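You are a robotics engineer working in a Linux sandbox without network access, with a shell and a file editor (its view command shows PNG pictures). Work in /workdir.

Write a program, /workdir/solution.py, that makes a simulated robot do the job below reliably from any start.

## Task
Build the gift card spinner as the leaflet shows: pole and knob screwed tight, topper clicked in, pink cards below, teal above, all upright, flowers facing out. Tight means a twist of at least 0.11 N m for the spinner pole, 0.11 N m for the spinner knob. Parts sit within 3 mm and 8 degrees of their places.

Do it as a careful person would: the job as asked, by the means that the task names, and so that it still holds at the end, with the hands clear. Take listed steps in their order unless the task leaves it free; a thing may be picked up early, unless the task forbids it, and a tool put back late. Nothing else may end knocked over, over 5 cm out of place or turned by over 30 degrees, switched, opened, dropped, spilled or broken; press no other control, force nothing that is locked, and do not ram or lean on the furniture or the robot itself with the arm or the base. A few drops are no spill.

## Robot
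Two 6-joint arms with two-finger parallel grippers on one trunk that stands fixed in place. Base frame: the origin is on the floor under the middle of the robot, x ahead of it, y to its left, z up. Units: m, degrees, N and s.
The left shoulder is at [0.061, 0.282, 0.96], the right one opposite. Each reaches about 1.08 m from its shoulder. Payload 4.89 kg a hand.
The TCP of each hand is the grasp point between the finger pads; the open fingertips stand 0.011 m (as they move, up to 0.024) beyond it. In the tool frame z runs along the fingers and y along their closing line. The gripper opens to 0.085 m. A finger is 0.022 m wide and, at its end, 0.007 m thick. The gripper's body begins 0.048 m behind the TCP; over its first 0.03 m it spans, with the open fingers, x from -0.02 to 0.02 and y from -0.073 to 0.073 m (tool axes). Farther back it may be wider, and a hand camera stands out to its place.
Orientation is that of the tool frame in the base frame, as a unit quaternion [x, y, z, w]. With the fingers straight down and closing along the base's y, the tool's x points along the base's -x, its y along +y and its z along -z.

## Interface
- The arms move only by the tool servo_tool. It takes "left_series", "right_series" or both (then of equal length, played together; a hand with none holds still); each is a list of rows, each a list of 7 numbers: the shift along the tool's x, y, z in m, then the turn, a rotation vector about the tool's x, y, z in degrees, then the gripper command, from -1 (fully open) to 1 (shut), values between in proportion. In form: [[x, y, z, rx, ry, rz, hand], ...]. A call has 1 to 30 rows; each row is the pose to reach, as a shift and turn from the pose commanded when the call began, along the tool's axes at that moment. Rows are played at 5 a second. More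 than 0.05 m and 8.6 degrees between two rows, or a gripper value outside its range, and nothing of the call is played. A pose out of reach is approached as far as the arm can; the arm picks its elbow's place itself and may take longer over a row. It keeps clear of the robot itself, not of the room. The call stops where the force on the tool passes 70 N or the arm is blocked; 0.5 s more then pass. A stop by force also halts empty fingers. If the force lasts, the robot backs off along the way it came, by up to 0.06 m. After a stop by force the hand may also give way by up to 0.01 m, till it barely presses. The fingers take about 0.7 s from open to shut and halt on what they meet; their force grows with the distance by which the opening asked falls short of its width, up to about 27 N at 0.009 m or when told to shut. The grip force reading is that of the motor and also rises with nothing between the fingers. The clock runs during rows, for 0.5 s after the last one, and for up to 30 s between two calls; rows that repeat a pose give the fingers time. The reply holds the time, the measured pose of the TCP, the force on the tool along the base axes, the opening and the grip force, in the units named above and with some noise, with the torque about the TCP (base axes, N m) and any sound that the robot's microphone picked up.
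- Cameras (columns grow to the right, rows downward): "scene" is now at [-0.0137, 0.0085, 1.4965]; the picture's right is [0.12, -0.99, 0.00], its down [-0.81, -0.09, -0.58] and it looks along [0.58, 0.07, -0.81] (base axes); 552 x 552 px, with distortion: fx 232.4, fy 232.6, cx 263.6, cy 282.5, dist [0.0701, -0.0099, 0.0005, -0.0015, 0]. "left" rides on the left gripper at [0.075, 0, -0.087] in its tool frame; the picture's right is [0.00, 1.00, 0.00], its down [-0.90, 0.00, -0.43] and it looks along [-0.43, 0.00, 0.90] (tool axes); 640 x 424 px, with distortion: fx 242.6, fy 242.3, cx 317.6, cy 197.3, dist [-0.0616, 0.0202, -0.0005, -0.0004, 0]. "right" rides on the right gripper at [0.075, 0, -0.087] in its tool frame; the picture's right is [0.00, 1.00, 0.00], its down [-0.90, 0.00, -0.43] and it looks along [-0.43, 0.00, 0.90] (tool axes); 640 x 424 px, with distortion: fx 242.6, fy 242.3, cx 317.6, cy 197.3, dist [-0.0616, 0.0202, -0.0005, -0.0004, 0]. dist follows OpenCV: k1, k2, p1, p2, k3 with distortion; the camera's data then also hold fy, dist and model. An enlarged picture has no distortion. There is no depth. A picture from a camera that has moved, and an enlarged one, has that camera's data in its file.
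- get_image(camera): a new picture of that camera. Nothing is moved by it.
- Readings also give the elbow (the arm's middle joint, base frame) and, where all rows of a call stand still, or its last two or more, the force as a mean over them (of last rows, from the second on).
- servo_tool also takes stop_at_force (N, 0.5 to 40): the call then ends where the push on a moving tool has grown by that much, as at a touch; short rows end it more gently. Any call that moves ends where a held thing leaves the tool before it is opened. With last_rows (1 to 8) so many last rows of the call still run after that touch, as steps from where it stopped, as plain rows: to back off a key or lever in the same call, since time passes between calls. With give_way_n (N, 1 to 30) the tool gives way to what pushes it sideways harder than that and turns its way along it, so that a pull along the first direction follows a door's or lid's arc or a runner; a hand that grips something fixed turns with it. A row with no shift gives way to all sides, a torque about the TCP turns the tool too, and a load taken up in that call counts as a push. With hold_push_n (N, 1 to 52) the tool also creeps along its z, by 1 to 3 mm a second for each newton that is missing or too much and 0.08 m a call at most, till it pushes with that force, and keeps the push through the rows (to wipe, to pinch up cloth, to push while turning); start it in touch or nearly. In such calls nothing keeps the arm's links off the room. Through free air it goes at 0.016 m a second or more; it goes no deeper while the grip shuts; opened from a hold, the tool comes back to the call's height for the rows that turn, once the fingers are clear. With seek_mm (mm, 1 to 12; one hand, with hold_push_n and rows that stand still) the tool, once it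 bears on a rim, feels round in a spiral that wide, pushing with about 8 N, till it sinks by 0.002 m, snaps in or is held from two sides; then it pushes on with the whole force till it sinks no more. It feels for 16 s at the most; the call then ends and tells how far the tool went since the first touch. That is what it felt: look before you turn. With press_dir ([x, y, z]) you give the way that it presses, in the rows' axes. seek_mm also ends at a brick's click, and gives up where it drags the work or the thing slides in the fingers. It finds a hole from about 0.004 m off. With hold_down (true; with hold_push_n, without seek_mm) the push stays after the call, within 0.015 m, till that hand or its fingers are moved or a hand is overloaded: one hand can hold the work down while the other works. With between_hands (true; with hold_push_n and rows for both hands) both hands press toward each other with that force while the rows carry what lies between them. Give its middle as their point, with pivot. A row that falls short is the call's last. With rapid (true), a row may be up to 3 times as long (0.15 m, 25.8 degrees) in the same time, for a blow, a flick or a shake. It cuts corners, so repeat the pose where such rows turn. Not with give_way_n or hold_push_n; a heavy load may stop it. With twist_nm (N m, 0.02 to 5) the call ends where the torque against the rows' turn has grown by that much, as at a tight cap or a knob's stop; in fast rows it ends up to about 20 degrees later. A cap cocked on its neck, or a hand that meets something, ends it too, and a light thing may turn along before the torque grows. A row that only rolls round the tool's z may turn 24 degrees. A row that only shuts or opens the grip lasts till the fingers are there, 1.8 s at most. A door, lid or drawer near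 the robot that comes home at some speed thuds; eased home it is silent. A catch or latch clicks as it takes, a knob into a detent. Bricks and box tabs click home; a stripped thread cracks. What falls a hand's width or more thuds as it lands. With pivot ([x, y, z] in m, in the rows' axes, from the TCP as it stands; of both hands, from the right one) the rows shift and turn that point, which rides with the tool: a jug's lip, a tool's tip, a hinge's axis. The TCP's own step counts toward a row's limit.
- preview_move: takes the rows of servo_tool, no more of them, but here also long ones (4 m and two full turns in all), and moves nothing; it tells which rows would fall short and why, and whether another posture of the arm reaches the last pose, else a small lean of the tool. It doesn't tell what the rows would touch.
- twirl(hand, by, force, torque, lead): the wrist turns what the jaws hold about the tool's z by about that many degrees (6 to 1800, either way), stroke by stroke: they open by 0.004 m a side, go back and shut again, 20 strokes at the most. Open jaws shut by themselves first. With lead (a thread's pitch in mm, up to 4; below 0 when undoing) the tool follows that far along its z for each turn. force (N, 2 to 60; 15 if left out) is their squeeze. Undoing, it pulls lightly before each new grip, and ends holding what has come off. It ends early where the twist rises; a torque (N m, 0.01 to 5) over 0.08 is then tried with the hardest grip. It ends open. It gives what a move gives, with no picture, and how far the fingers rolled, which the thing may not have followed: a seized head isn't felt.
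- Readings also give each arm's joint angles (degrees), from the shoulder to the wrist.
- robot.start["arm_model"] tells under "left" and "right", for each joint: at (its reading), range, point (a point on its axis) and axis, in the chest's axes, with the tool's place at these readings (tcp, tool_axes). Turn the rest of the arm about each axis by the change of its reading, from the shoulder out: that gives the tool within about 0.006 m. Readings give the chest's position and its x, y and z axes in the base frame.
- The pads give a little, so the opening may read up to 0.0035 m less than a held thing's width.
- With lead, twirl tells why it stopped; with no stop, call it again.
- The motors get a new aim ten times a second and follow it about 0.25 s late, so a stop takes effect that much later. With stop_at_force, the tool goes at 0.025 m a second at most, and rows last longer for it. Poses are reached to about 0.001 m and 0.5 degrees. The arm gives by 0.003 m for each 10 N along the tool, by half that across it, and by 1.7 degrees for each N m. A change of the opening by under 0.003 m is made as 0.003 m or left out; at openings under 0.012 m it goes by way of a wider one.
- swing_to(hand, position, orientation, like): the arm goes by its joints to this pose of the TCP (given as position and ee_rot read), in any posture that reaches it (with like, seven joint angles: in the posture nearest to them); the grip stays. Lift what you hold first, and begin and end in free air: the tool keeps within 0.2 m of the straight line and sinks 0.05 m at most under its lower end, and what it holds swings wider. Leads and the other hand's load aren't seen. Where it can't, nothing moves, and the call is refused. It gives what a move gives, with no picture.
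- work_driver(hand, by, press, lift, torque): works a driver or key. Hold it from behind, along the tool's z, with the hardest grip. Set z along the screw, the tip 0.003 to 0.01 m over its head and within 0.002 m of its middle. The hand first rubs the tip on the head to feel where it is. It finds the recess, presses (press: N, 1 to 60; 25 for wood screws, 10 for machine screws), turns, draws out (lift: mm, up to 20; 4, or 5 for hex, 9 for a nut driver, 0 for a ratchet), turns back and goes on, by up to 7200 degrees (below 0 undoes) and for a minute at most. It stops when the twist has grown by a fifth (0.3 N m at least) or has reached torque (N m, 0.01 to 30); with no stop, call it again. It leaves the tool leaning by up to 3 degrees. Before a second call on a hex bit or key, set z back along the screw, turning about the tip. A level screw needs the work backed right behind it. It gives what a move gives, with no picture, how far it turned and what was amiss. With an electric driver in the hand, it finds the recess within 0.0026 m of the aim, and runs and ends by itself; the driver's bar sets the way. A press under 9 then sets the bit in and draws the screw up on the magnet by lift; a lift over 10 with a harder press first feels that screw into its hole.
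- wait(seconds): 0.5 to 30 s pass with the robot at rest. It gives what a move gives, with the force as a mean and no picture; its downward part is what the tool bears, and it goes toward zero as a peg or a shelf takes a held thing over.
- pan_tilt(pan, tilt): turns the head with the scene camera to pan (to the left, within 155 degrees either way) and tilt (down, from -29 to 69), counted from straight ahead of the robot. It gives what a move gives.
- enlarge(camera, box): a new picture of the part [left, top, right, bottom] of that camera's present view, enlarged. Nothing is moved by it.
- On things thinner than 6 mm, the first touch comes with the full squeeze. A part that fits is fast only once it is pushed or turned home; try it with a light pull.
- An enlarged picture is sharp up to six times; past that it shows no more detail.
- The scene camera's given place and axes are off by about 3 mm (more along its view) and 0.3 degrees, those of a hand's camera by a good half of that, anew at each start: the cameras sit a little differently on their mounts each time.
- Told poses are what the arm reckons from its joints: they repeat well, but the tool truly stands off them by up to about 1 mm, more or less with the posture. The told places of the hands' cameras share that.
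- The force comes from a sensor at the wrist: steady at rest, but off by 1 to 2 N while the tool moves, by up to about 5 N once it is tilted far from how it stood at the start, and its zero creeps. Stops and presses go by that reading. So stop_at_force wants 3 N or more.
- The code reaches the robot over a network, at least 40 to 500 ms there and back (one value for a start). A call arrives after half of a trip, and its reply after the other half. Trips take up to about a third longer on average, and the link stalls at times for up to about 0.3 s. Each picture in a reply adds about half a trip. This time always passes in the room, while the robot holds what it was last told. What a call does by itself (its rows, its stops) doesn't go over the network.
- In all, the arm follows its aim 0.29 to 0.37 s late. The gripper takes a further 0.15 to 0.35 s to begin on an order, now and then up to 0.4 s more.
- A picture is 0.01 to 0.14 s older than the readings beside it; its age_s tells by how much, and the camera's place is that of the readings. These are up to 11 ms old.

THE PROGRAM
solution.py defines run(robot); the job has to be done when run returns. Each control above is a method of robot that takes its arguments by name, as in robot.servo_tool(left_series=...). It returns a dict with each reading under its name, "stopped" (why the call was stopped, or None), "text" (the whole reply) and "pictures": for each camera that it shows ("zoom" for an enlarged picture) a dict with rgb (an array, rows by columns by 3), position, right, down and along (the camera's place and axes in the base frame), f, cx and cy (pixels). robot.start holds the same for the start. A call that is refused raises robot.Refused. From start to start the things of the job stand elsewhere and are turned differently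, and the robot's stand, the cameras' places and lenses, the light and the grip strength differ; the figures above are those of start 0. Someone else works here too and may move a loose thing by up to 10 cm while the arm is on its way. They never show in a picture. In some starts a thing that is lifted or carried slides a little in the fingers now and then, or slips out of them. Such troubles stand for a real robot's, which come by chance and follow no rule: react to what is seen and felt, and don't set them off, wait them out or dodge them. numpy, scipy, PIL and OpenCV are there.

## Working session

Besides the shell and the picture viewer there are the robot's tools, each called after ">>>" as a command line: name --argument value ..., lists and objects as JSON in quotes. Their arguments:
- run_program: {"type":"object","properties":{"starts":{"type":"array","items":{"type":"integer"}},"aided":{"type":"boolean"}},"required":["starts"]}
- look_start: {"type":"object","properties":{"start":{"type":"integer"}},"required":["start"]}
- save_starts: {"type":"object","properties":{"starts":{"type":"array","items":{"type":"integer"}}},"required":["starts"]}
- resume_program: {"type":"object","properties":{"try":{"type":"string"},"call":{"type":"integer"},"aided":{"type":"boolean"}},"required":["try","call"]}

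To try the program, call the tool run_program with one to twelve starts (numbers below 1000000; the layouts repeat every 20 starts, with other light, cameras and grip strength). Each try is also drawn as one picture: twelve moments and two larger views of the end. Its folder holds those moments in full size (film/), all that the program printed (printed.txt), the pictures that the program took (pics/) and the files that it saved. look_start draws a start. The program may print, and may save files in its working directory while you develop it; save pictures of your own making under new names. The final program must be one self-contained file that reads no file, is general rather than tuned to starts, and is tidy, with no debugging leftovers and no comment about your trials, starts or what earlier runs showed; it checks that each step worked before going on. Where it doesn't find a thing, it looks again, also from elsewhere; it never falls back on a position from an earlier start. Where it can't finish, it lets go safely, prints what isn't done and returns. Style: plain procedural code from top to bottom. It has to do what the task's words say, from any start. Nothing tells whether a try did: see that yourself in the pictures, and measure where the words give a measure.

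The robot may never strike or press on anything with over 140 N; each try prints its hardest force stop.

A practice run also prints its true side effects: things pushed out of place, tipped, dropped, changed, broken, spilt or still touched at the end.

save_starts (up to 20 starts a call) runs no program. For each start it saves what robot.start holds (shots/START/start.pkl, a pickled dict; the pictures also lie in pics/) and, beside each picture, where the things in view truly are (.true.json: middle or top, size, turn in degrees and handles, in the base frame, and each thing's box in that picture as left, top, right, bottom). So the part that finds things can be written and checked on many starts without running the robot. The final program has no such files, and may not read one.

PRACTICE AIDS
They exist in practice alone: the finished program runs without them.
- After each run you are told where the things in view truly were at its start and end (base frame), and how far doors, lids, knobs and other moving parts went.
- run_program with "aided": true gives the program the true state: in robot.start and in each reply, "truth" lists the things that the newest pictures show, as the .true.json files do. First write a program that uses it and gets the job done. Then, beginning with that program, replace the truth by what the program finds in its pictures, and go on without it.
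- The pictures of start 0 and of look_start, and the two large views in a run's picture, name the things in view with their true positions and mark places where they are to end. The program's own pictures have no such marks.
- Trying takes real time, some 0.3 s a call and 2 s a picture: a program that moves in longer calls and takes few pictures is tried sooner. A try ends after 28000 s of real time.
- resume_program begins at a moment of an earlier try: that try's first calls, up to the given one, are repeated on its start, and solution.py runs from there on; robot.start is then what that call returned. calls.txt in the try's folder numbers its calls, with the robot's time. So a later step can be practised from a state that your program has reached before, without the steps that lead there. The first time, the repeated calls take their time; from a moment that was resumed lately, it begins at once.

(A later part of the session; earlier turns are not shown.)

```bash
cd /workdir && cat src/d_search.py
```

```text
# ---------------------------------------------------------------- searching pictures for things

CELL = 0.003
SIGN_MIDDLE = 0.038 * Z
GRID = np.stack(np.meshgrid(np.arange(0.36, 1.25, CELL), np.arange(-0.75, 0.75, CELL), indexing="ij"), -1)


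def over_table(places, height):
    """The points at a height over places (x, y) on the table."""
    return np.insert(places, 2, TABLE + height, axis=-1)


def colour_chart(views, colour, height):
    """For each cell of the grid, at a height over the table: how much its views show the colour, and how many do."""
    total, count = np.zeros((2, *GRID.shape[:2]), np.float32)
    for view in views:
        pixels = project(view, over_table(GRID, height))
        seen = on_show(view, pixels)
        total += seen * lookup(view["colours"][colour], pixels)
        count += seen
    return total / np.maximum(count, 1), count


def pillar_chart(views):
    """For each cell of the grid: how much more the views show upright edges on both sides of a pole that stands there
    than next to it."""
    total, count = np.zeros((2, *GRID.shape[:2]), np.float32)
    for view in views:
        light = cv2.GaussianBlur(view["image"].mean(2), (0, 0), 1.2)
        slope = np.dstack(np.gradient(light)[::-1]) / (light[..., None] + 0.2)
        rays = np.dstack(np.indices(light.shape)[::-1]) - project(view, view["pose"][:3, 3] - Z)
        rays /= np.linalg.norm(rays, axis=2, keepdims=True) + 1e-9
        across, along = np.abs(rays[..., 0] * slope[..., 1] - rays[..., 1] * slope[..., 0]), np.sum(rays * slope, 2)
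        edges = cv2.dilate(np.float32(across / (across + 3 * np.abs(along) + 0.015)), np.ones((3, 3)))
        sideways = (GRID - view["pose"][:2, 3]) @ turn(Z, 90)[:2, :2]
        sideways /= np.linalg.norm(sideways, axis=2, keepdims=True) + 1e-9
        pixels = [[project(view, over_table(GRID + offset * sideways, height))
                   for height in np.linspace(0.012, 0.076, 5)] for offset in (-0.0125, 0.0125, -0.021, 0.021)]
        lines = [np.mean([lookup(edges, level) for level in line], axis=0) for line in pixels]
        seen = np.all([on_show(view, level) for level in pixels[0] + pixels[1]], axis=0)
        pale = lookup(view["colours"]["pale"], project(view, over_table(GRID, 0.05)))
        total += seen * pale * (np.sqrt(lines[0] * lines[1]) - (lines[2] + lines[3]) / 4)
        count += seen
    return 2 * total / (count + 1.5)


def resting(kind, stance, place, yaw):
    """The pose of a thing that rests on the table with its middle over the place."""
    axes = turn(Z, yaw) @ turn(Y, stance[0])
    return frame([*(place[:2] - (axes @ MODELS[kind]["middle"])[:2]), TABLE + stance[1]], axes)


def middle_of(kind, pose):
    return apply(pose, MODELS[kind]["middle"])


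def template(kind, stance, yaw):
    """The thing's section less the band round it, each with the weight 1."""
    cells = int(MODELS[kind]["radius"] / CELL) + 6
    ticks = CELL * np.arange(-cells, cells + 1)
    points = np.array([(x, y, TABLE + stance[4]) for x in ticks for y in ticks])
    points = apply(inverse(resting(kind, stance, np.zeros(2), yaw)), points)
    inside = np.any([(points @ piece["planes"][:, :3].T + piece["planes"][:, 3]).max(1) < 0.0005
                     for piece in MODELS[kind]["pieces"] if piece["colour"] == stance[3]], axis=0)
    steps = ndimage.distance_transform_edt(~inside.reshape(len(ticks), -1))
    band = (steps > 2) & (steps <= 5)
    return np.float32((steps == 0) / inside.sum() - band / band.sum())


def candidates(kind, stance, views, allowed):
    """The poses at which the pictures' colours are most like the thing's section."""
    yaws = np.arange(0, stance[2] or 1, 10)
    if stance[3] == "pale":
        scores, most = pillar_chart(views)[None], 30
    else:
        (chart, count), most = colour_chart(views, *stance[3:]), 2 * COUNTS[kind] + 6
        scores = np.array([cv2.filter2D(chart, -1, template(kind, stance, yaw)) for yaw in yaws]) * (count > 0)
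    best = scores.max(0) * allowed
    peaks = np.argwhere((best == ndimage.maximum_filter(best, 9)) & (best > 0.12))
    peaks = sorted(map(tuple, peaks), key=lambda cell: -best[cell])[:most]
    return [resting(kind, stance, GRID[cell], yaws[scores[:, cell[0], cell[1]].argmax()]) for cell in peaks]


def spins(kind, pose):
    """Whether the thing, in this pose, looks the same however it is turned about the vertical."""
    return MODELS[kind]["period"] == 0 and abs(pose[2, 2]) > 0.9


def level_freedoms(kind, pose, reach, swing):
    return [shift(X, reach), shift(Y, reach)] + ([] if spins(kind, pose) else [twist(Z, swing)])


def occluders(things, slots, place):
    """The solids of those things and holders' slots that stand near enough to hide the place."""
    bodies = [(MODELS[thing["kind"]], thing["pose"]) for thing in things] + [(SLOT, slot) for slot in slots]
    return [(shape["solids"], pose) for shape, pose in bodies if apart(pose[:3, 3], place) < 0.16]


def overlap(kind, pose, thing, slack):
    """Whether a thing at this pose would share room with another."""
    return (gap(MODELS[kind], pose, MODELS[thing["kind"]], thing["pose"]) < -slack
            or np.linalg.norm(middle_of(kind, pose) - middle_of(thing["kind"], thing["pose"])) < 0.015)


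def solidity(pose, views):
    """1 less the share of a card's place in which a picture shows bare table. Of a standing card, whose foot may be
    in a slot, the upper half counts."""
    heights = np.linspace(0.008 + 0.03 * pose[2, 2], 0.068, 3)
    points, shares = apply(pose, list(itertools.product([0], (-0.022, 0, 0.022), heights))), [0.0]
    for view in views:
        pixels = project(view, points)
        shares.append(np.mean(lookup(view["colours"]["pale"], pixels[None])[0] * in_picture(view, pixels)))
    return 1 - max(shares)


def nearest_views(views, place):
    showing = [view for view in views if in_picture(view, project(view, place), 10)
               and not hidden(place[None], view["pose"][:3, 3], *view["hand"])[0]]
    return sorted(showing, key=lambda view: apart(view["pose"][:3, 3], place))[:3]


def likelihood(kind, pose):
    """A match counts less at the very edge of the arms' reach, and each time that a close look has refuted it."""
    place = middle_of(kind, pose)
    beyond = min(apart(place, arm_base(hand)) for hand in HANDS) - 0.97
    refuted = sum(kind == other and np.linalg.norm(place - middle_of(kind, there)) < 0.02
                  and abs(pose[:3, 2] @ there[:3, 2]) > 0.97 for other, there in STATE["refuted"])
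    return (1 - 4 * max(beyond, 0)) * 0.65 ** refuted


def other_end(kind):
    """The turn that swaps a thing's ends."""
    return frame(2 * MODELS[kind]["middle"][2] * Z, turn(X, 180))


def likenesses(kind, pose):
    """The pose, and for the topper that in which its sign lies the same and its peg points the other way."""
    return [pose] + [moved(pose, apply(pose, SIGN_MIDDLE), twist(Z, 180))] * (kind == "topper")


def search(kind, views, known, allowed):
    """The matches of a kind of thing that rests on the table, other than the things known."""
    matches = []
    for rank, stance in enumerate(STANCES[kind]):
        for pose in candidates(kind, stance, views, allowed):
            if (any(overlap(kind, pose, thing, 0.006) for thing in known)
                    or any(gap(MODELS[kind], pose, *board) < -0.003 for board in STATE["boards"])):
                continue
            middle = middle_of(kind, pose)
            near = nearest_views(views, middle)
            for start in likenesses(kind, pose):
                others = occluders(known, [start] * (kind in CARDS and rank == 0), middle)
                pose, mark = fit(MODELS[kind], start, near, level_freedoms(kind, start, 0.008, 12), others, rivals=2)
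                mark *= solidity(pose, near) if kind in CARDS else 1
                matches.append(match_at(kind, pose, mark * 0.9 ** rank * (1 if len(near) > 1 else 0.8)))
    return matches


def match_at(kind, pose, mark):
    return {"kind": kind, "pose": pose, "mark": mark * likelihood(kind, pose), "state": "loose"}


def best_matches(matches, known, count):
    """The best matches that are good enough and share no room with each other or with the things known.
    One that is on its seat may do so with the spinner, whose models have no holes."""
    found = []
    for match in sorted(matches, key=lambda match: -match["mark"]):
        others = [thing for thing in known + found if thing["state"] != "built" or not match.get("on seat")]
        if match["mark"] > FOUND and not any(overlap(match["kind"], match["pose"], thing, 0.004) for thing in others):
            found.append(match)
    return found[:count]


def stray_chart(kind, views, points):
    """How much the views show a thing's colour at the points, where no known thing hides them or has that colour."""
    colour, bodies = STANCES[kind][-1][3], obstacles()[len(STATE["boards"]):]
    alike = [colour] + {"grey": ["white", "black"], "white": ["grey"]}.get(colour, [])
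    pieces = [(apply(pose, piece["corners"]), piece["colour"]) for shape, pose in bodies for piece in shape["pieces"]]
    total, count = np.zeros((2, *points.shape[:2]), np.float32)
    for view in views:
        eye, depths = view["pose"][:3, 3], np.full(view["image"].shape[:2], 9, np.float32)
        far = [np.linalg.norm(corners - eye, axis=1).max() for corners, _ in pieces]
        for i in np.argsort(far)[::-1]:
            rim = cv2.convexHull(np.int32(project(view, pieces[i][0])))
            cv2.fillConvexPoly(depths, rim, 0 if pieces[i][1] in alike else far[i])
        pixels, depths = project(view, points), cv2.erode(depths, np.ones((7, 7)))
        seen = on_show(view, pixels) & (np.linalg.norm(points - eye, axis=2) < lookup(depths, pixels))
        total += seen * lookup(view["colours"][colour], pixels)
        count += seen
    return total / (count + 1)


def stray_place(kind, views):
    """The place on or over the table that shows most of a thing's colour, other than the known things."""
    cells = table_cells(-0.04)[0]
    for board in STATE["boards"]:
        cells = cells[distances(*board, over_table(cells, 0)) > 0.03]
    points = np.array([over_table(cells, height) for height in np.arange(0.004, 0.24, 0.008)])
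    chart, points = stray_chart(kind, views, points).ravel(), points.reshape(-1, 3)
    points, chart = points[chart >= 0.5 * chart.max()], chart[chart >= 0.5 * chart.max()]
    best = np.argsort(-chart)[:500]
    return points[best[np.argmax([chart[near] @ chart[near] ** 3
                                  for near in cKDTree(points).query_ball_point(points[best], 0.015)])]]


def stray_poses(kind, views, place):
    """Poses at any angle round a place at which the thing's colour fills its shape and not the band round it.
    They are the best of many random poses, bettered by ever smaller random steps."""
    shape, rng, ticks = MODELS[kind], np.random.default_rng(0), CELL * np.arange(-40, 41)
    chart = stray_chart(kind, views, place + np.stack(np.meshgrid(ticks, ticks, ticks, indexing="ij"), -1)
                        .reshape(len(ticks), -1, 3)).reshape(3 * [len(ticks)])
    cloud = rng.uniform(shape["points"].min(0) - 0.012, shape["points"].max(0) + 0.012, (20000, 3))
    part = model([piece for piece in shape["pieces"] if piece["colour"] == STANCES[kind][-1][3]])
    outside = distances(part, np.eye(4), cloud)
    inside, band = cloud[outside < 0][:150], cloud[(outside > 0.004) & (outside < 0.012)][:250]

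    def worth(axes, middles):
        points = np.einsum("...ij,kj->i...k", axes, np.vstack([inside, band]) - part["middle"])
        values = ndimage.map_coordinates(chart, (points + np.moveaxis(middles, -1, 0)[..., None]) / CELL + 40, order=1)
        return values[..., :len(inside)].mean(-1) - 0.7 * values[..., len(inside):].mean(-1)

    axes = Rotation.random(4000, rng).as_matrix()
    middles = np.einsum("nij,nj->ni", axes, part["middle"] - rng.choice(inside, 4000))
    best = np.argsort(-worth(axes, middles))[:40]
    axes, middles = axes[best], middles[best]
    for size in np.geomspace(1, 0.1, 30):
        steps = size * rng.normal(size=(20, 40, 6)) * np.linspace(0, 1, 20)[:, None, None]
        axes = Rotation.from_rotvec(0.4 * steps[..., 3:].reshape(-1, 3)).as_matrix().reshape(20, 40, 3, 3) @ axes
        middles = middles + 0.012 * steps[..., :3]
        best = worth(axes, middles).argmax(0), np.arange(40)
        axes, middles = axes[best], middles[best]
    best = np.argsort(-worth(axes, middles))[:8]
    return [frame(place + middles[i] - axes[i] @ part["middle"], axes[i]) for i in best]


def search_strays(kind, views, place):
    """The matches of a thing near a place where it may lean on others or lie on them."""
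    shape, others, matches = MODELS[kind], occluders(STATE["things"], STATE["slots"], place), []
    for pose in stray_poses(kind, views, place):
        freedoms = [shift(axis, 0.005) for axis in (X, Y, Z)] + [twist(axis, 8) for axis in pose[:3, :3].T]
        pose, mark = fit(shape, pose, views, freedoms[:6 if shape["period"] else 5], others, rounds=4, rivals=2)
        if pose[2, 2] < 0 and kind in ("ring", "knob", *CARDS):
            pose = pose @ other_end(kind)
        if not shape["period"]:
            pose = frame(pose[:3, 3], turn(Z, heading(pose[:3, 2])) @ turn(Y, 90 - elevation(pose[:3, 2])))
        if height_over_table(shape, pose) > -0.003:
            matches.append(match_at(kind, pose, 0.85 * mark))
    return matches


def find_boards(views):
    """Large light things at the back, such as the leaflet on its easel, as solids that lean away from the robot."""
    light = colour_chart(views, "grey", 0)[0] - colour_chart(views, "black", 0)[0]
    patches, count = ndimage.label(ndimage.binary_opening((light > 0.4) & (GRID[..., 0] > 0.7), iterations=3))
    boards = []
    for i in range(count):
        points = GRID[patches == i + 1]
        if len(points) * CELL ** 2 > 0.005:
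            rim = cv2.approxPolyDP(cv2.convexHull(np.float32(points)), 0.005, True)[:, 0]
            corners = [(x + lean, y, z) for x, y in rim for lean, z in ((0, TABLE), (0.05, TABLE + 0.28))]
            boards.append((model([convex("white", corners)], probe_step=0.02), np.eye(4)))
    return boards
```

```bash
cd /workdir && cat src/h_plan.py src/e_reach.py
```

```text
# ---------------------------------------------------------------- planning how to carry a thing

# For each kind of thing: the height on its z at which the pads take it, and its width there.
GRIPS = {"foot": (0.048, 0.01), "carousel": (0.027, 0.024), "pink": (0.066, 0.056), "teal": (0.066, 0.056),
         "topper": (0.042, 0.0555), "ring": (0.0155, 0.03), "pole": (0.074, 0.025), "knob": (0.024, 0.028)}
# For each part: how far it slides from its first touch to its seat, how much of that is screwed or pressed, and the
# least and most pitch at which it is put in. The topper goes in with the camera low, where it shows the peg.
FITTINGS = {"ring": (0.059, 0, -9, 9), "carousel": (0.047, 0, -9, 9), "pole": (0.012, 0.005, -9, 9),
            "knob": (0.012, 0.007, -9, 9), "pink": (0.022, 0, -59, 59), "teal": (0.022, 0, -59, 59),
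            "topper": (0.014, 0.004, -20, 74)}
SLACK = 0.016


def fingertips(kind, tool):
    """The height of the lowest corner of the fingertips, when they are round the thing."""
    width = GRIPS[kind][1]
    corners = itertools.product((-0.011, 0.011), (-width / 2 - SLACK, width / 2 + SLACK), [finger_tip(width)])
    return apply(tool, list(corners))[:, 2].min()


def grip_on(kind, pose):
    """Where the pads take the thing, in its own frame, and its width there.
    One that is upside down is taken by its other end, a carousel then by a pocket."""
    height, width = GRIPS[kind]
    if pose[2, 2] > -0.5 or kind == "topper":
        return height * Z, width
    if kind == "carousel":
        return apply(POCKETS[0], 0.012 * Z), 0.064
    return apply(other_end(kind), height * Z), width


def grip_pose(kind, pose, spin, pitch, skew=0):
    """The tool's pose for a grip that closes along the thing's y, turned by the spin about the thing's z."""
    (point, width), pose = grip_on(kind, pose), pose @ frame(axes=turn(Z, spin))
    lean = turn(Z, heading(pose[:3, 1]) - 90 + skew) @ turn(X, elevation(pose[:3, 1]))
    tool = frame(apply(pose, point), lean) @ tool_pose(0, 0, pitch) @ frame((0.012 - finger_tip(width)) * Z)
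    return raised(tool, max(0, TABLE + 0.0015 - fingertips(kind, tool)))


def rise_over(kind, pose, tool):
    """How far the tool has to rise for the fingertips to be over the thing."""
    return apply(pose, MODELS[kind]["probes"])[:, 2].max() + 0.012 - fingertips(kind, tool)


def strain(hand, tool, rise):
    """A cost for how hard the pose is on the arm. It is infinite if the pose, or that so much over it, is out of
    reach, or if no way led there before."""
    over = raised(tool, rise)
    if not (reaches(hand, tool, 0.004) and reaches(hand, over, 0.004)) or any(
            np.allclose(over[:3], pose[:3], atol=[0.2, 0.2, 0.2, 0.02]) for pose in STATE[hand]["dead ends"]):
        return np.inf
    _, stretch, roll = arm_shape(hand, tool)
    return (tool_angles(tool)[1] / 30) ** 2 + (tool[2, 1] / 0.3) ** 2 + (roll / 170) ** 4 + (stretch / 0.8) ** 12


def crowding(hand, tool, opening, around):
    room = min(clearance(hand, tool, opening, around), 0.03)
    return 0.02 / room if room > 0.002 else np.inf


def grips_for(thing, at_foot=False):
    """The grips that can be had on the thing as it is: cost, hand, the tool's pose in the thing's frame, and width.
    A lying thing may be taken a little askew, for the closing jaws turn it straight, and a lying card at its foot
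    if its head is hemmed in."""
    kind, pose = thing["kind"], thing["pose"]
    if thing["state"] == "held":
        return [(0, thing["hand"], inverse(thing["held"]), thing["width"])]
    step, width, grips = MODELS[kind]["period"] or (30 if spins(kind, pose) else 180), grip_on(kind, pose)[1], []
    around, fingers = obstacles([thing]), hand_model(round(1000 * (width + SLACK)))
    skews = (0, -15, 15) if abs(pose[2, 2]) < 0.9 else (0,)
    for spin, skew, pitch in itertools.product(range(0, 360, step), skews, range(-60, 41, 10)):
        tool = grip_pose(kind, pose @ other_end(kind) if at_foot else pose, spin, pitch, skew)
        if abs(tool[2, 1]) < 0.7 and gap(fingers, tool, MODELS[kind], pose) > 0.002:
            for hand in HANDS:
                cost = strain(hand, tool, rise_over(kind, pose, tool)) + abs(skew) / 2
                cost += crowding(hand, tool, width + SLACK, around) if cost < np.inf else 0
                grips += [(cost, hand, inverse(pose) @ tool, width)] * int(cost < np.inf)
    return grips if grips or at_foot or kind not in CARDS or abs(pose[2, 2]) > 0.5 else grips_for(thing, True)


def best_way(thing, grips, goals):
    """The cheapest way to take the thing to one of the goals with one grip; its cost is infinite if there is none.
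    A goal is the thing that it is to sit on, or None for the table, and the pose relative to that.
    A card goes onto the spinner only if its flower has been seen, or will be as it is picked up."""
    kind, ways = thing["kind"], []
    for (cost, hand, grip, width), (host, seat) in itertools.product(grips, goals):
        if host and kind in CARDS and not thing.get("checked") and (grip @ STATE[hand]["mount"])[0, 3] < 0.045:
            continue
        tool = (host["pose"] if host else np.eye(4)) @ seat @ grip
        least, most = FITTINGS[kind][2:] if host else (-65, 45)
        fall = max(TABLE - fingertips(kind, tool), 0)
        if abs(tool[2, 1]) < 0.1 and least < tool_angles(tool)[1] < most and fall < 0.02:
            rise = FITTINGS[kind][0] + 0.012 if host else 0.03
            ways.append({"cost": cost + strain(hand, tool, rise) + 6000 * fall, "thing": thing, "hand": hand,
                         "grip": grip, "width": width, "host": host, "seat": seat, "rise": rise, "tool": tool})
    best, around = {"cost": np.inf}, obstacles([thing])
    for way in sorted(ways, key=lambda way: way["cost"]):
        if way["cost"] + 0.6 >= best["cost"]:
            break
        way["cost"] += crowding(way["hand"], way["tool"], way["width"] + SLACK, around)
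        best = cheapest([best, way])
    return best


def cheapest(ways):
    return min(ways, key=lambda way: way["cost"], default={"cost": np.inf})


def footprints(bodies):
    return np.vstack([apply(pose, shape["probes"])[:, :2] for shape, pose in bodies])


def table_cells(margin=0.015):
    """Places that are on the table, for they lie by a margin among the things that stood on it; and by how far."""
    cells = GRID[::3, ::3].reshape(-1, 2)
    inset = -(cells @ STATE["table"][:, :2].T + STATE["table"][:, 2]).max(1)
    return cells[inset > margin], inset[inset > margin]


def free_spots(thing, reserved):
    """A few places within easy reach where the thing has room, the best first."""
    (cells, inset), radius = table_cells(), np.linalg.norm(MODELS[thing["kind"]]["probes"][:, :2], axis=1).max()
    room = cKDTree(footprints(obstacles([thing]) + reserved)).query(cells)[0] - radius
    reach = np.min([np.linalg.norm(cells - arm_base(hand)[:2], axis=1) for hand in HANDS], axis=0)
    worth = (np.minimum(room, 0.08) + np.minimum(inset, 0.05) - 0.5 * np.maximum(reach - 0.74, 0)
             - 0.08 * np.linalg.norm(cells - thing["pose"][:2, 3], axis=1))
    worth[(room < max(0.018, 0.045 - radius)) | (reach > 0.84) | (reach < 0.5)] = -np.inf
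    spots = []
    while len(spots) < 8 and worth.max() > -np.inf:
        spots.append(cells[worth.argmax()])
        worth[np.linalg.norm(cells - spots[-1], axis=1) < 0.06] = -np.inf
    return spots


def places_to_rest(thing, reserved):
    """For one spot after another: groups of like goals, and the goals that stand there.
    A card stands only in an empty slot of a holder, unless it can't be aimed."""
    kind, standing = thing["kind"], []
    slotted = kind in CARDS and not thing.get("askew")
    if slotted:
        standing = [(None, slot @ frame(axes=turn(Z, yaw))) for slot in STATE["slots"] for yaw in (0, 180)
                    if all(apart(slot[:3, 3], card["pose"][:3, 3]) > 0.03 for card in things_that_are("loose", *CARDS))]
        yield [[goal] for goal in standing], standing
    faces = [frame(axes=turn(Z, spin)) for spin in range(0, 360, MODELS[kind]["period"] or 180)]
    for spot in free_spots(thing, reserved):
        poses = [resting(kind, stance, spot, yaw) for stance in STANCES[kind] for yaw in range(0, 360, 30)]
        lying = [[(None, pose @ face) for face in faces] for pose in poses if pose[2, 2] < 0.9]
        if not slotted:
            standing = [(None, pose) for pose in poses if pose[2, 2] > 0.9 and pose[2, 3] < TABLE + 0.001]
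        yield [standing] * (not slotted) + lying, standing


def cost_from(thing, pose, onward, standing):
    """What it would cost to take the thing from this pose to an onward goal, or first to stand it up."""
    now = dict(thing)
    thing.update(pose=pose, state="loose")
    grips = grips_for(thing)
    costs = [best_way(thing, grips, onward)["cost"], 100]
    if pose[2, 2] < 0.9:
        costs.append(best_way(thing, grips, standing)["cost"] + 15)
    thing.update(now)
    return min(costs)


def way_to_table(thing, onward=(), reserved=()):
    """The best way to set the thing down with room round it, so that it can go on to the onward goals."""
    grips, best = grips_for(thing), {"cost": np.inf}
    for groups, standing in places_to_rest(thing, list(reserved)):
        for way in (best_way(thing, grips, goals) for goals in groups):
            if onward and way["cost"] < best["cost"]:
                way["cost"] += cost_from(thing, way["seat"], onward, standing)
            best = cheapest([best, way])
        if best["cost"] < 15:
            break
    return best


def way_to_drag(thing):
    """The best way to draw a thing toward the open: the step, the hand, and the pose that presses on the thing."""
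    shape, pose, around = MODELS[thing["kind"]], thing["pose"], obstacles([thing])
    middle, points = middle_of(thing["kind"], pose), apply(pose, shape["probes"])
    others, table = cKDTree(footprints(around)), cKDTree(table_cells(0)[0])

    def worth(step):
        room = np.minimum(others.query(points[:, :2] + step[:2])[0], 0.08).mean()
        least = min(gap(shape, frame(share * step) @ pose, *body) for body in around for share in (0.2, 0.4, 0.7, 1))
        return room + 10 * min(least + 0.002, 0) - 2 * table.query((middle + step)[:2])[0]

    step, ways = max((turn(Z, yaw) @ (0.07 * X) for yaw in range(0, 360, 20)), key=worth), []
    for share in (0, 0.35, 0.7):
        ahead = middle + share * step * np.max((points - middle) @ step) / (step @ step)
        column = ahead + np.arange(0.08, -0.08, -0.001)[:, None] * Z
        top = column[np.argmin(np.maximum(distances(shape, pose, column), 0))]
        for hand, yaw, pitch in itertools.product(HANDS, range(0, 360, 30), (0, 20, 40)):
            tool = tool_pose(top, yaw, pitch) @ frame(-finger_tip(0) * Z)
            cost = 3 * share + strain(hand, tool, 0.03) + strain(hand, frame(step) @ tool, 0.04)
            if cost < np.inf:
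                cost += sum(crowding(hand, frame(done * step) @ tool, 0, around) for done in (0, 0.5, 1))
                ways.append({"cost": cost, "step": step, "hand": hand, "tool": tool})
    return cheapest(ways)


def place_for_foot(foot):
    """The nearest place at which both arms reach all round the spinner, and the loose parts that are in its way."""
    cells, inset = table_cells()
    cells, inset = np.vstack([foot["pose"][:2, 3], cells]), np.r_[1, inset]
    parts = things_that_are("loose", "carousel", "ring", "pole", "knob", "topper")
    in_way = np.array([np.linalg.norm(cells - middle_of(part["kind"], part["pose"])[:2], axis=1)
                       < (0.15 if part["kind"] == "carousel" else 0.122) for part in parts])
    reach = np.max([np.linalg.norm(cells - arm_base(hand)[:2], axis=1) for hand in HANDS], axis=0)
    room = cKDTree(footprints(obstacles([foot, *parts]))).query(cells)[0]
    cost = (np.linalg.norm(cells - cells[0], axis=1) + 0.2 * in_way.sum(0) + 20 * np.maximum(reach - 0.8, 0)
            + 100 * np.maximum(0.095 - room, 0) + 8 * np.maximum(0.06 - inset, 0))
    cost[0] -= 0.12
    best = cost.argmin()
    return cells[best], [part for part, flags in zip(parts, in_way) if flags[best]]


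# ---------------------------------------------------------------- reach and clearance

MOST_STRETCH, MOST_ROLL, ROOM = 0.811, 171, 0.02


def arm_base(hand):
    return np.array([0.06, 0.42 * HANDS[hand], 0.96])


def arm_shape(hand, tool):
    """For a pose of the tool: points along the forearm and wrist, the arm's stretch, and the wrist's roll."""
    side, wrist = HANDS[hand], tool[:3, 3] - 0.242 * tool[:3, 2]
    swing = np.degrees(np.arcsin(0.131 / max(apart(wrist, arm_base(hand)), 0.14)))
    across = turn(Z, heading(wrist - arm_base(hand)) + side * swing) @ Y
    link = np.cross(tool[:3, 2], across)
    link /= np.linalg.norm(link)
    shoulder, knuckle = arm_base(hand) - 0.131 * side * across, wrist - 0.1 * link
    stretch = np.linalg.norm(knuckle - shoulder)
    chord, share = (knuckle - shoulder) / stretch, (0.425 ** 2 - 0.392 ** 2 + stretch ** 2) / (2 * stretch)
    elbow = shoulder + share * chord + np.sqrt(max(0.425 ** 2 - share ** 2, 0)) * np.cross(chord, across)
    offset = 0.124 * side * across
    points = np.vstack([np.linspace(elbow, knuckle, 9) + offset, knuckle + offset / 2, knuckle, wrist])
    return points, stretch, np.degrees(np.arctan2(link @ tool[:3, 1], -link @ tool[:3, 0]))


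def reaches(hand, tool, spare=0.0):
    _, stretch, roll = arm_shape(hand, tool)
    return 0.2 < stretch < MOST_STRETCH - spare and abs(roll) < MOST_ROLL - 600 * spare


def within_reach(hand, tool, spare=0.005):
    """The pose, drawn toward the arm's base as far as it has to be."""
    tool = tool.copy()
    for _ in range(60):
        if arm_shape(hand, tool)[1] > MOST_STRETCH - spare:
            tool[:3, 3] -= turn(Z, heading(tool[:3, 3] - arm_base(hand))) @ (0.005 * X)
    return tool


def obstacles(but=()):
    return (STATE["boards"] + [(SLOT, slot) for slot in STATE["slots"]]
            + [(MODELS[thing["kind"]], thing["pose"]) for thing in STATE["things"]
               if thing["state"] != "held" and not among(thing, but)])


def clearance(hand, tool, opening, around, load=None):
    """The least gap between the obstacles and the arm, the hand and its load (a shape and its pose in the tool)."""
    arm = arm_shape(hand, tool)[0]
    bodies = [(hand_model(round(opening * 1000)), tool)] + ([(load[0], tool @ load[1])] if load else [])
    gaps = [arm[:, 2].min() - 0.058 - TABLE]
    for shape, pose in around:
        gaps += [gap(*body, shape, pose) for body in bodies]
        if np.linalg.norm(arm - apply(pose, shape["middle"]), axis=1).min() < shape["radius"] + 0.09:
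            gaps.append(distances(shape, pose, arm).min() - 0.052)
    return min(gaps)


def height_over_table(shape, pose):
    return apply(pose, shape["probes"])[:, 2].min() - TABLE


def between(hand, start, end, step=0.045, swing=8.0):
    """Poses from one to another that set out and arrive gently; the wrist turns the way that its range allows."""
    yaws = [tool_angles(pose)[0] for pose in (start, end)]
    roll = arm_shape(hand, start)[2] - arm_shape(hand, end)[2]
    yaw = roll + wrap(yaws[1] - yaws[0] - roll)
    rest = Rotation.from_matrix(start[:3, :3].T @ turn(Z, -yaw) @ end[:3, :3]).as_rotvec()
    way = end[:3, 3] - start[:3, 3]
    rows = max(np.linalg.norm(way) / step, (abs(yaw) + np.degrees(np.linalg.norm(rest))) / swing)
    count = int(1.3 * rows) + 1
    shares = np.arange(1, count + 1) / count
    shares -= 0.29 * np.sin(2 * np.pi * shares) / (2 * np.pi)
    return [frame(start[:3, 3] + share * way, turn(Z, share * yaw) @ start[:3, :3] @ cv2.Rodrigues(share * rest)[0])
            for share in shares]


def route(hand, start, goal, opening, load):
    """Poses that lead to the goal: straight if there is room, else up, across as low as there is room, and down.
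    On the way across the fingers point straight down if they have to."""
    around, shape = obstacles(), hand_model(round(opening * 1000))

    def free(stops, margin, floor=0.04):
        return all(arm_shape(hand, pose)[1] < MOST_STRETCH + 0.003
                   and clearance(hand, pose, opening, around, load) > margin
                   and min(height_over_table(shape, pose), height_over_table(load[0], pose @ load[1]) if load else 1)
                   > floor for leg in itertools.pairwise(stops) for pose in between(hand, *leg, 0.02, 10))

    if free([start, goal], ROOM):
        return between(hand, start, goal)
    margins = [min(most, 0.6 * clearance(hand, pose, opening, around, load) - 0.002)
               for pose, most in ((start, 0.001), (goal, ROOM))]
    for height in np.arange(max(start[2, 3], goal[2, 3]), 1.25, 0.015):
        up, down = (within_reach(hand, frame([*pose[:2, 3], height], pose[:3, :3]), 0.002) for pose in (start, goal))
        upright = [within_reach(hand, tool_pose(pose[:3, 3], tool_angles(pose)[0]), 0.002) for pose in (up, down)]
        for across in ([up, down], [up, *upright, down]):
            if free(across, ROOM) and free([start, up], margins[0], -1) and free([down, goal], margins[1], -1):
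                return (between(hand, start, up, 0.03) + [up]
                        + [pose for leg in itertools.pairwise(across) for pose in between(hand, *leg)]
                        + [down] + between(hand, down, goal, 0.025))
    STATE[hand]["dead ends"].append(goal)
    raise Trouble(f"the {hand} hand finds no free way")
```

```bash
cd /workdir && for s in 115 116 119; do echo "== $s"; grep -n "DROP\|TROUBLE\|STRAY\|DRAG\|CARRY\|in place" runs/023_start$s/log.txt | awk '/DROP/{f=1} f' | tail -32 | cut -c1-230; done
```

```text
== 115
172:[274 655s] CARRY pole loose right (0.7163 -0.0727 0.8259 y60.0 p0.0) -> SPINNER (0.7205 -0.0316 0.8889 y30.0 p0.0) cost 2.8
174:[279 680s] TROUBLE next_step the pole is not where it was
190:[308 740s]   in place pole [('(0.7216 -0.0283 0.7965 x0.0 t0.0/0)', np.float64(0.24))]
192:[318 776s]   STRAY pole [312, 314, 316, 318] [0.855 0.024 0.968] [([0.853, 0.044, 1.033], 148, 0.16), ([0.9, 0.006, 0.97], 33, 0.14)] true set()
194:[318 776s] CARRY pole loose left (0.6726 0.2007 0.8259 y-60.0 p0.0) -> SPINNER (0.7204 -0.0309 0.8889 y-30.0 p0.0) cost 2.9
196:[322 802s] TROUBLE next_step the pole is not where it was
212:[350 856s]   in place pole [('(0.7199 -0.0309 0.8021 x0.0 t0.0/0)', np.float64(0.2))]
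214:[360 892s]   STRAY pole [354, 356, 358, 360] [ 0.828 -0.156  0.968] [([0.812, -0.164, 0.943], 147, 0.26), ([0.841, -0.1, 0.948], 67, 0.18)] true set()
216:[360 892s] CARRY pole loose right (0.6267 -0.3530 0.7677 y80.8 p-30.0) -> table (0.5558 -0.1708 0.7677 y-75.0 p-30.0) cost 36.9
221:[370 944s] TROUBLE next_step the jaws read 0.013 m on the pole
222:[373 948s] CARRY pole loose right (0.6259 -0.3518 0.7677 y76.2 p-30.0) -> table (0.5558 -0.1708 0.7677 y-75.0 p-30.0) cost 36.0
227:[381 980s] TROUBLE next_step the jaws read 0.013 m on the pole
228:[384 984s] CARRY pole loose right (0.6261 -0.3512 0.7677 y76.0 p-30.0) -> table (0.5558 -0.1708 0.7677 y-75.0 p-30.0) cost 36.6
233:[392 1015s] TROUBLE next_step the jaws read 0.013 m on the pole
234:[395 1019s] DRAG pole (0.6257 -0.4251 0.7525 x91.2 t90.0/91) 2.9 right (0.6244 -0.3616 0.7886 y-60.0 p0.0) [-0.0536  0.045   0.    ]
252:[427 1089s]   in place pole [('(0.7185 -0.0309 0.8019 x0.0 t0.0/0)', np.float64(0.18))]
254:[437 1124s]   STRAY pole [431, 433, 435, 437] [ 0.819 -0.075  0.936] [([0.781, -0.072, 0.909], 55, 0.21), ([0.788, -0.064, 0.962], 128, 0.21)] true set()
256:[437 1124s] CARRY pole loose right (0.7611 -0.4129 0.8259 y30.0 p0.0) -> SPINNER (0.7206 -0.0315 0.8889 y30.0 p0.0) cost 7.9
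258:[442 1148s] TROUBLE next_step the pole is not where it was
274:[471 1207s]   in place pole [('(0.7223 -0.0286 0.7944 x0.0 t0.0/0)', np.float64(0.25))]
276:[481 1244s]   STRAY pole [475, 477, 479, 481] [0.864 0.006 0.968] [([0.864, 0.051, 1.042], 159, 0.15), ([0.864, 0.016, 0.978], 124, 0.15)] true set()
278:[481 1244s] CARRY pole loose right (0.6819 -0.0316 0.8259 y30.0 p0.0) -> SPINNER (0.7207 -0.0310 0.8889 y30.0 p0.0) cost 2.8
280:[486 1274s] TROUBLE next_step the pole is not where it was
296:[515 1333s]   in place pole [('(0.7197 -0.0308 0.8021 x0.0 t0.0/0)', np.float64(0.2))]
298:[525 1368s]   STRAY pole [519, 521, 523, 525] [ 0.828 -0.156  0.968] [([0.825, -0.203, 0.943], 134, 0.22), ([0.843, -0.136, 0.933], 44, 0.15)] true set()
300:[525 1368s] CARRY pole loose left (0.7257 0.3119 0.8259 y90.0 p0.0) -> SPINNER (0.7204 -0.0311 0.8889 y-30.0 p0.0) cost 3.4
302:[528 1383s] TROUBLE next_step the pole is not where it was
318:[556 1436s]   in place pole [('(0.7201 -0.0311 0.8015 x0.0 t0.0/0)', np.float64(0.17))]
320:[566 1471s]   STRAY pole [560, 562, 564, 566] [ 0.828 -0.093  0.936] [([0.785, -0.084, 0.901], 41, 0.22), ([0.781, -0.081, 0.906], 57, 0.22)] true set()
322:[566 1471s] CARRY pole loose right (0.6215 -0.2903 0.7669 y-74.3 p-10.0) -> table (0.5377 -0.2025 0.7669 y-45.0 p-10.0) cost 34.1
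331:[576 1525s] TROUBLE next_step the jaws read 0.030 m on the pole
371:    if _LOG['troubles'] > MOST_TROUBLES: raise RuntimeError('dev: too many troubles')
== 116
148:[233 568s]   STRAY pole [227, 229, 231, 233] [ 0.828 -0.246  0.96 ] [([0.845, -0.222, 0.957], 147, 0.25), ([0.848, -0.221, 0.96], 147, 0.25)] true set()
150:[233 568s] CARRY pole loose left (0.7315 0.7357 0.7668 y4.3 p40.0) -> table (0.7578 0.1916 0.8216 y-120.0 p-50.0) cost 7.7
152:[239 597s] TROUBLE next_step the pole is not where it was
168:[267 650s]   in place pole [('(0.7352 -0.0059 0.7946 x0.0 t0.0/0)', np.float64(0.18))]
170:[276 681s]   STRAY pole [270, 272, 274, 276] [ 0.864 -0.165  0.936] [([0.844, -0.216, 0.975], 128, 0.19), ([0.861, -0.166, 0.916], 31, 0.17)] true set()
172:[276 681s] CARRY pole loose right (1.0409 -0.5263 0.8243 y0.0 p30.0) -> table (0.6601 -0.2280 0.8243 y0.0 p30.0) cost 5.5
174:[280 708s] TROUBLE next_step the pole is not where it was
190:[309 768s]   in place pole [('(0.7393 -0.0045 0.7953 x0.0 t0.0/0)', np.float64(0.26))]
192:[318 800s]   STRAY pole [312, 314, 316, 318] [ 0.882 -0.066  0.968] [([0.926, -0.061, 1.043], 138, 0.21), ([0.943, -0.038, 0.985], 89, 0.17)] true set()
194:[318 800s] CARRY pole loose left (0.6256 0.0343 0.8259 y-30.0 p0.0) -> SPINNER (0.7390 -0.0034 0.8889 y-30.0 p0.0) cost 1.6
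196:[324 832s] TROUBLE next_step the pole is not where it was
212:[352 882s]   in place pole [('(0.7387 -0.0045 0.7950 x0.0 t0.0/0)', np.float64(0.19))]
214:[361 914s]   STRAY pole [355, 357, 359, 361] [ 0.837 -0.246  0.952] [([0.823, -0.252, 0.89], 26, 0.2), ([0.817, -0.266, 0.879], 41, 0.2)] true set()
216:[361 914s] CARRY pole loose left (0.6577 0.2944 0.8259 y0.0 p0.0) -> SPINNER (0.7389 -0.0035 0.8889 y-30.0 p0.0) cost 4.8
218:[367 942s] TROUBLE next_step the pole is not where it was
234:[395 993s]   in place pole [('(0.7373 -0.0054 0.7936 x0.0 t0.0/0)', np.float64(0.18))]
236:[404 1025s]   STRAY pole [398, 400, 402, 404] [ 0.864 -0.165  0.936] [([0.868, -0.147, 0.924], 55, 0.18), ([0.868, -0.148, 0.924], 55, 0.17)] true set()
238:[404 1025s] CARRY pole loose left (0.6512 0.0134 0.8259 y-30.0 p0.0) -> SPINNER (0.7391 -0.0031 0.8889 y-30.0 p0.0) cost 2.9
240:[410 1058s] TROUBLE next_step the pole is not where it was
256:[438 1110s]   in place pole [('(0.7393 -0.0035 0.7973 x0.0 t0.0/0)', np.float64(0.25))]
258:[447 1143s]   STRAY pole [441, 443, 445, 447] [ 0.882 -0.066  0.96 ] [([0.913, -0.058, 1.019], 146, 0.18), ([0.913, -0.058, 1.019], 146, 0.18)] true set()
260:[447 1143s] CARRY pole loose left (0.5347 0.0699 0.8259 y-30.0 p0.0) -> SPINNER (0.7394 -0.0031 0.8889 y-30.0 p0.0) cost 1.6
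262:[453 1172s] TROUBLE next_step the pole is not where it was
278:[481 1224s]   in place pole [('(0.7423 -0.0046 0.7923 x0.0 t0.0/0)', np.float64(0.19))]
280:[490 1255s]   STRAY pole [484, 486, 488, 490] [ 0.837 -0.246  0.952] [([0.827, -0.246, 0.919], 50, 0.2), ([0.843, -0.212, 0.976], 153, 0.2)] true set()
282:[490 1255s] CARRY pole loose left (0.6882 0.7364 0.7653 y-5.5 p-50.0) -> table (0.7539 0.1976 0.8231 y30.0 p40.0) cost 8.3
284:[496 1284s] TROUBLE next_step the pole is not where it was
300:[524 1337s]   in place pole [('(0.7366 -0.0053 0.7930 x0.0 t0.0/0)', np.float64(0.17))]
302:[533 1367s]   STRAY pole [527, 529, 531, 533] [ 0.864 -0.165  0.936] [([0.845, -0.212, 0.983], 142, 0.18), ([0.859, -0.175, 0.914], 23, 0.18)] true set()
304:[533 1367s] CARRY pole loose left (0.5849 0.3666 0.8259 y-30.0 p0.0) -> SPINNER (0.7391 -0.0035 0.8889 y-30.0 p0.0) cost 4.1
306:[538 1396s] TROUBLE next_step the pole is not where it was
346:    if _LOG['troubles'] > MOST_TROUBLES: raise RuntimeError('dev: too many troubles')
== 119
95:[151 336s] CARRY carousel loose left (0.6359 0.2690 0.7789 y10.9 p0.0) -> SPINNER (0.7115 0.0417 0.8069 y-60.0 p0.0) cost 2.1
117:[169 371s] CARRY pole loose left (0.8498 0.0232 0.8259 y-30.0 p0.0) -> SPINNER (0.7113 0.0414 0.8889 y-30.0 p0.0) cost 2.2
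147:[197 528s] CARRY pink loose right (0.6357 -0.2691 0.8214 y-7.6 p10.0) -> SPINNER (0.7382 -0.0043 0.8454 y120.2 p10.0) cost 2.6
171:[217 570s] CARRY pink loose left (0.6004 0.4032 0.8214 y16.2 p10.0) -> SPINNER (0.7563 0.0687 0.8454 y-150.4 p10.0) cost 3.5
196:[238 616s] CARRY pink loose left (0.6886 0.4310 0.8214 y17.6 p10.0) -> SPINNER (0.6847 0.0878 0.8454 y-61.2 p10.0) cost 3.1
220:[256 651s] CARRY pink loose right (0.6806 -0.2740 0.8214 y-6.7 p10.0) -> SPINNER (0.6647 0.0160 0.8454 y28.3 p10.0) cost 2.9
226:[268 680s] DROP pink (0.6761 -0.1891 0.8945 y3.9 p9.7) axis [array([0.711, 0.041])]
227:[269 681s] TROUBLE next_step forced drop
239:[298 737s]   in place pink [('(0.6699 0.0188 0.7639 x-151.3 t0.0/0)', 0.27)]
241:[307 764s]   STRAY pink [301, 303, 305, 307] [ 0.702 -0.156  0.752] [([0.696, -0.157, 0.757], 89, 0.59), ([0.696, -0.157, 0.757], 89, 0.59)] true {((0.696, -0.158, 0.757), 90)}
243:[307 764s] CARRY pink loose right (0.7107 -0.1335 0.7802 y-114.0 p0.0) -> table (0.7088 0.2011 0.7646 y30.0 p0.2) cost 13.0
247:[312 787s] CARRY pink loose right (0.7114 -0.1305 0.7827 y-114.3 p33.6) -> table (0.6586 -0.2811 0.8178 y-6.3 p-59.8) cost 19.7
253:[320 815s] TROUBLE next_step the jaws read 0.044 m on the pink
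254:[323 819s] CARRY pink loose right (0.7121 -0.1298 0.7827 y-114.2 p33.6) -> table (0.6586 -0.2811 0.8178 y-6.3 p-59.8) cost 20.1
260:[331 848s] TROUBLE next_step the jaws read 0.044 m on the pink
261:[334 853s] CARRY pink loose right (0.7094 -0.1289 0.7827 y-114.0 p33.6) -> table (0.6586 -0.2811 0.8178 y-6.3 p-59.8) cost 22.0
266:[341 882s] TROUBLE next_step the jaws read 0.044 m on the pink
267:[344 886s] CARRY pink loose right (0.7045 -0.1333 0.7816 y66.2 p11.5) -> table (0.6386 0.2667 0.7658 y0.0 p9.8) cost 26.8
272:[353 924s] TROUBLE next_step the jaws read 0.044 m on the pink
273:[356 928s] CARRY pink loose right (0.7020 -0.1325 0.7816 y66.3 p11.5) -> table (0.6386 0.2667 0.7658 y0.0 p9.8) cost 26.6
279:[364 957s] TROUBLE next_step the jaws read 0.044 m on the pink
280:[367 961s] CARRY pink loose right (0.6997 -0.1304 0.7802 y-113.8 p0.0) -> table (0.6110 0.2301 0.7646 y90.0 p0.2) cost 26.5
286:[377 999s] TROUBLE next_step the jaws read 0.044 m on the pink
287:[380 1003s] CARRY pink loose right (0.6967 -0.1293 0.7802 y-113.7 p0.0) -> table (0.6110 0.2301 0.7646 y90.0 p0.2) cost 26.7
292:[387 1031s] TROUBLE next_step the jaws read 0.044 m on the pink
293:[390 1035s] CARRY pink loose right (0.6946 -0.1286 0.7802 y-113.7 p-0.0) -> table (0.6110 0.2301 0.7646 y90.0 p0.2) cost 26.6
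298:[397 1064s] TROUBLE next_step the jaws read 0.044 m on the pink
299:[400 1069s] CARRY pink loose right (0.6928 -0.1276 0.7802 y-113.7 p0.0) -> table (0.6110 0.2301 0.7646 y90.0 p0.2) cost 26.6
304:[407 1098s] TROUBLE next_step the jaws read 0.044 m on the pink
305:[410 1102s] CARRY pink loose right (0.6901 -0.1267 0.7802 y-113.5 p0.0) -> table (0.6110 0.2301 0.7646 y90.0 p0.2) cost 26.9
310:[417 1131s] TROUBLE next_step the jaws read 0.045 m on the pink
350:    if _LOG['troubles'] > MOST_TROUBLES: raise RuntimeError('dev: too many troubles')
```

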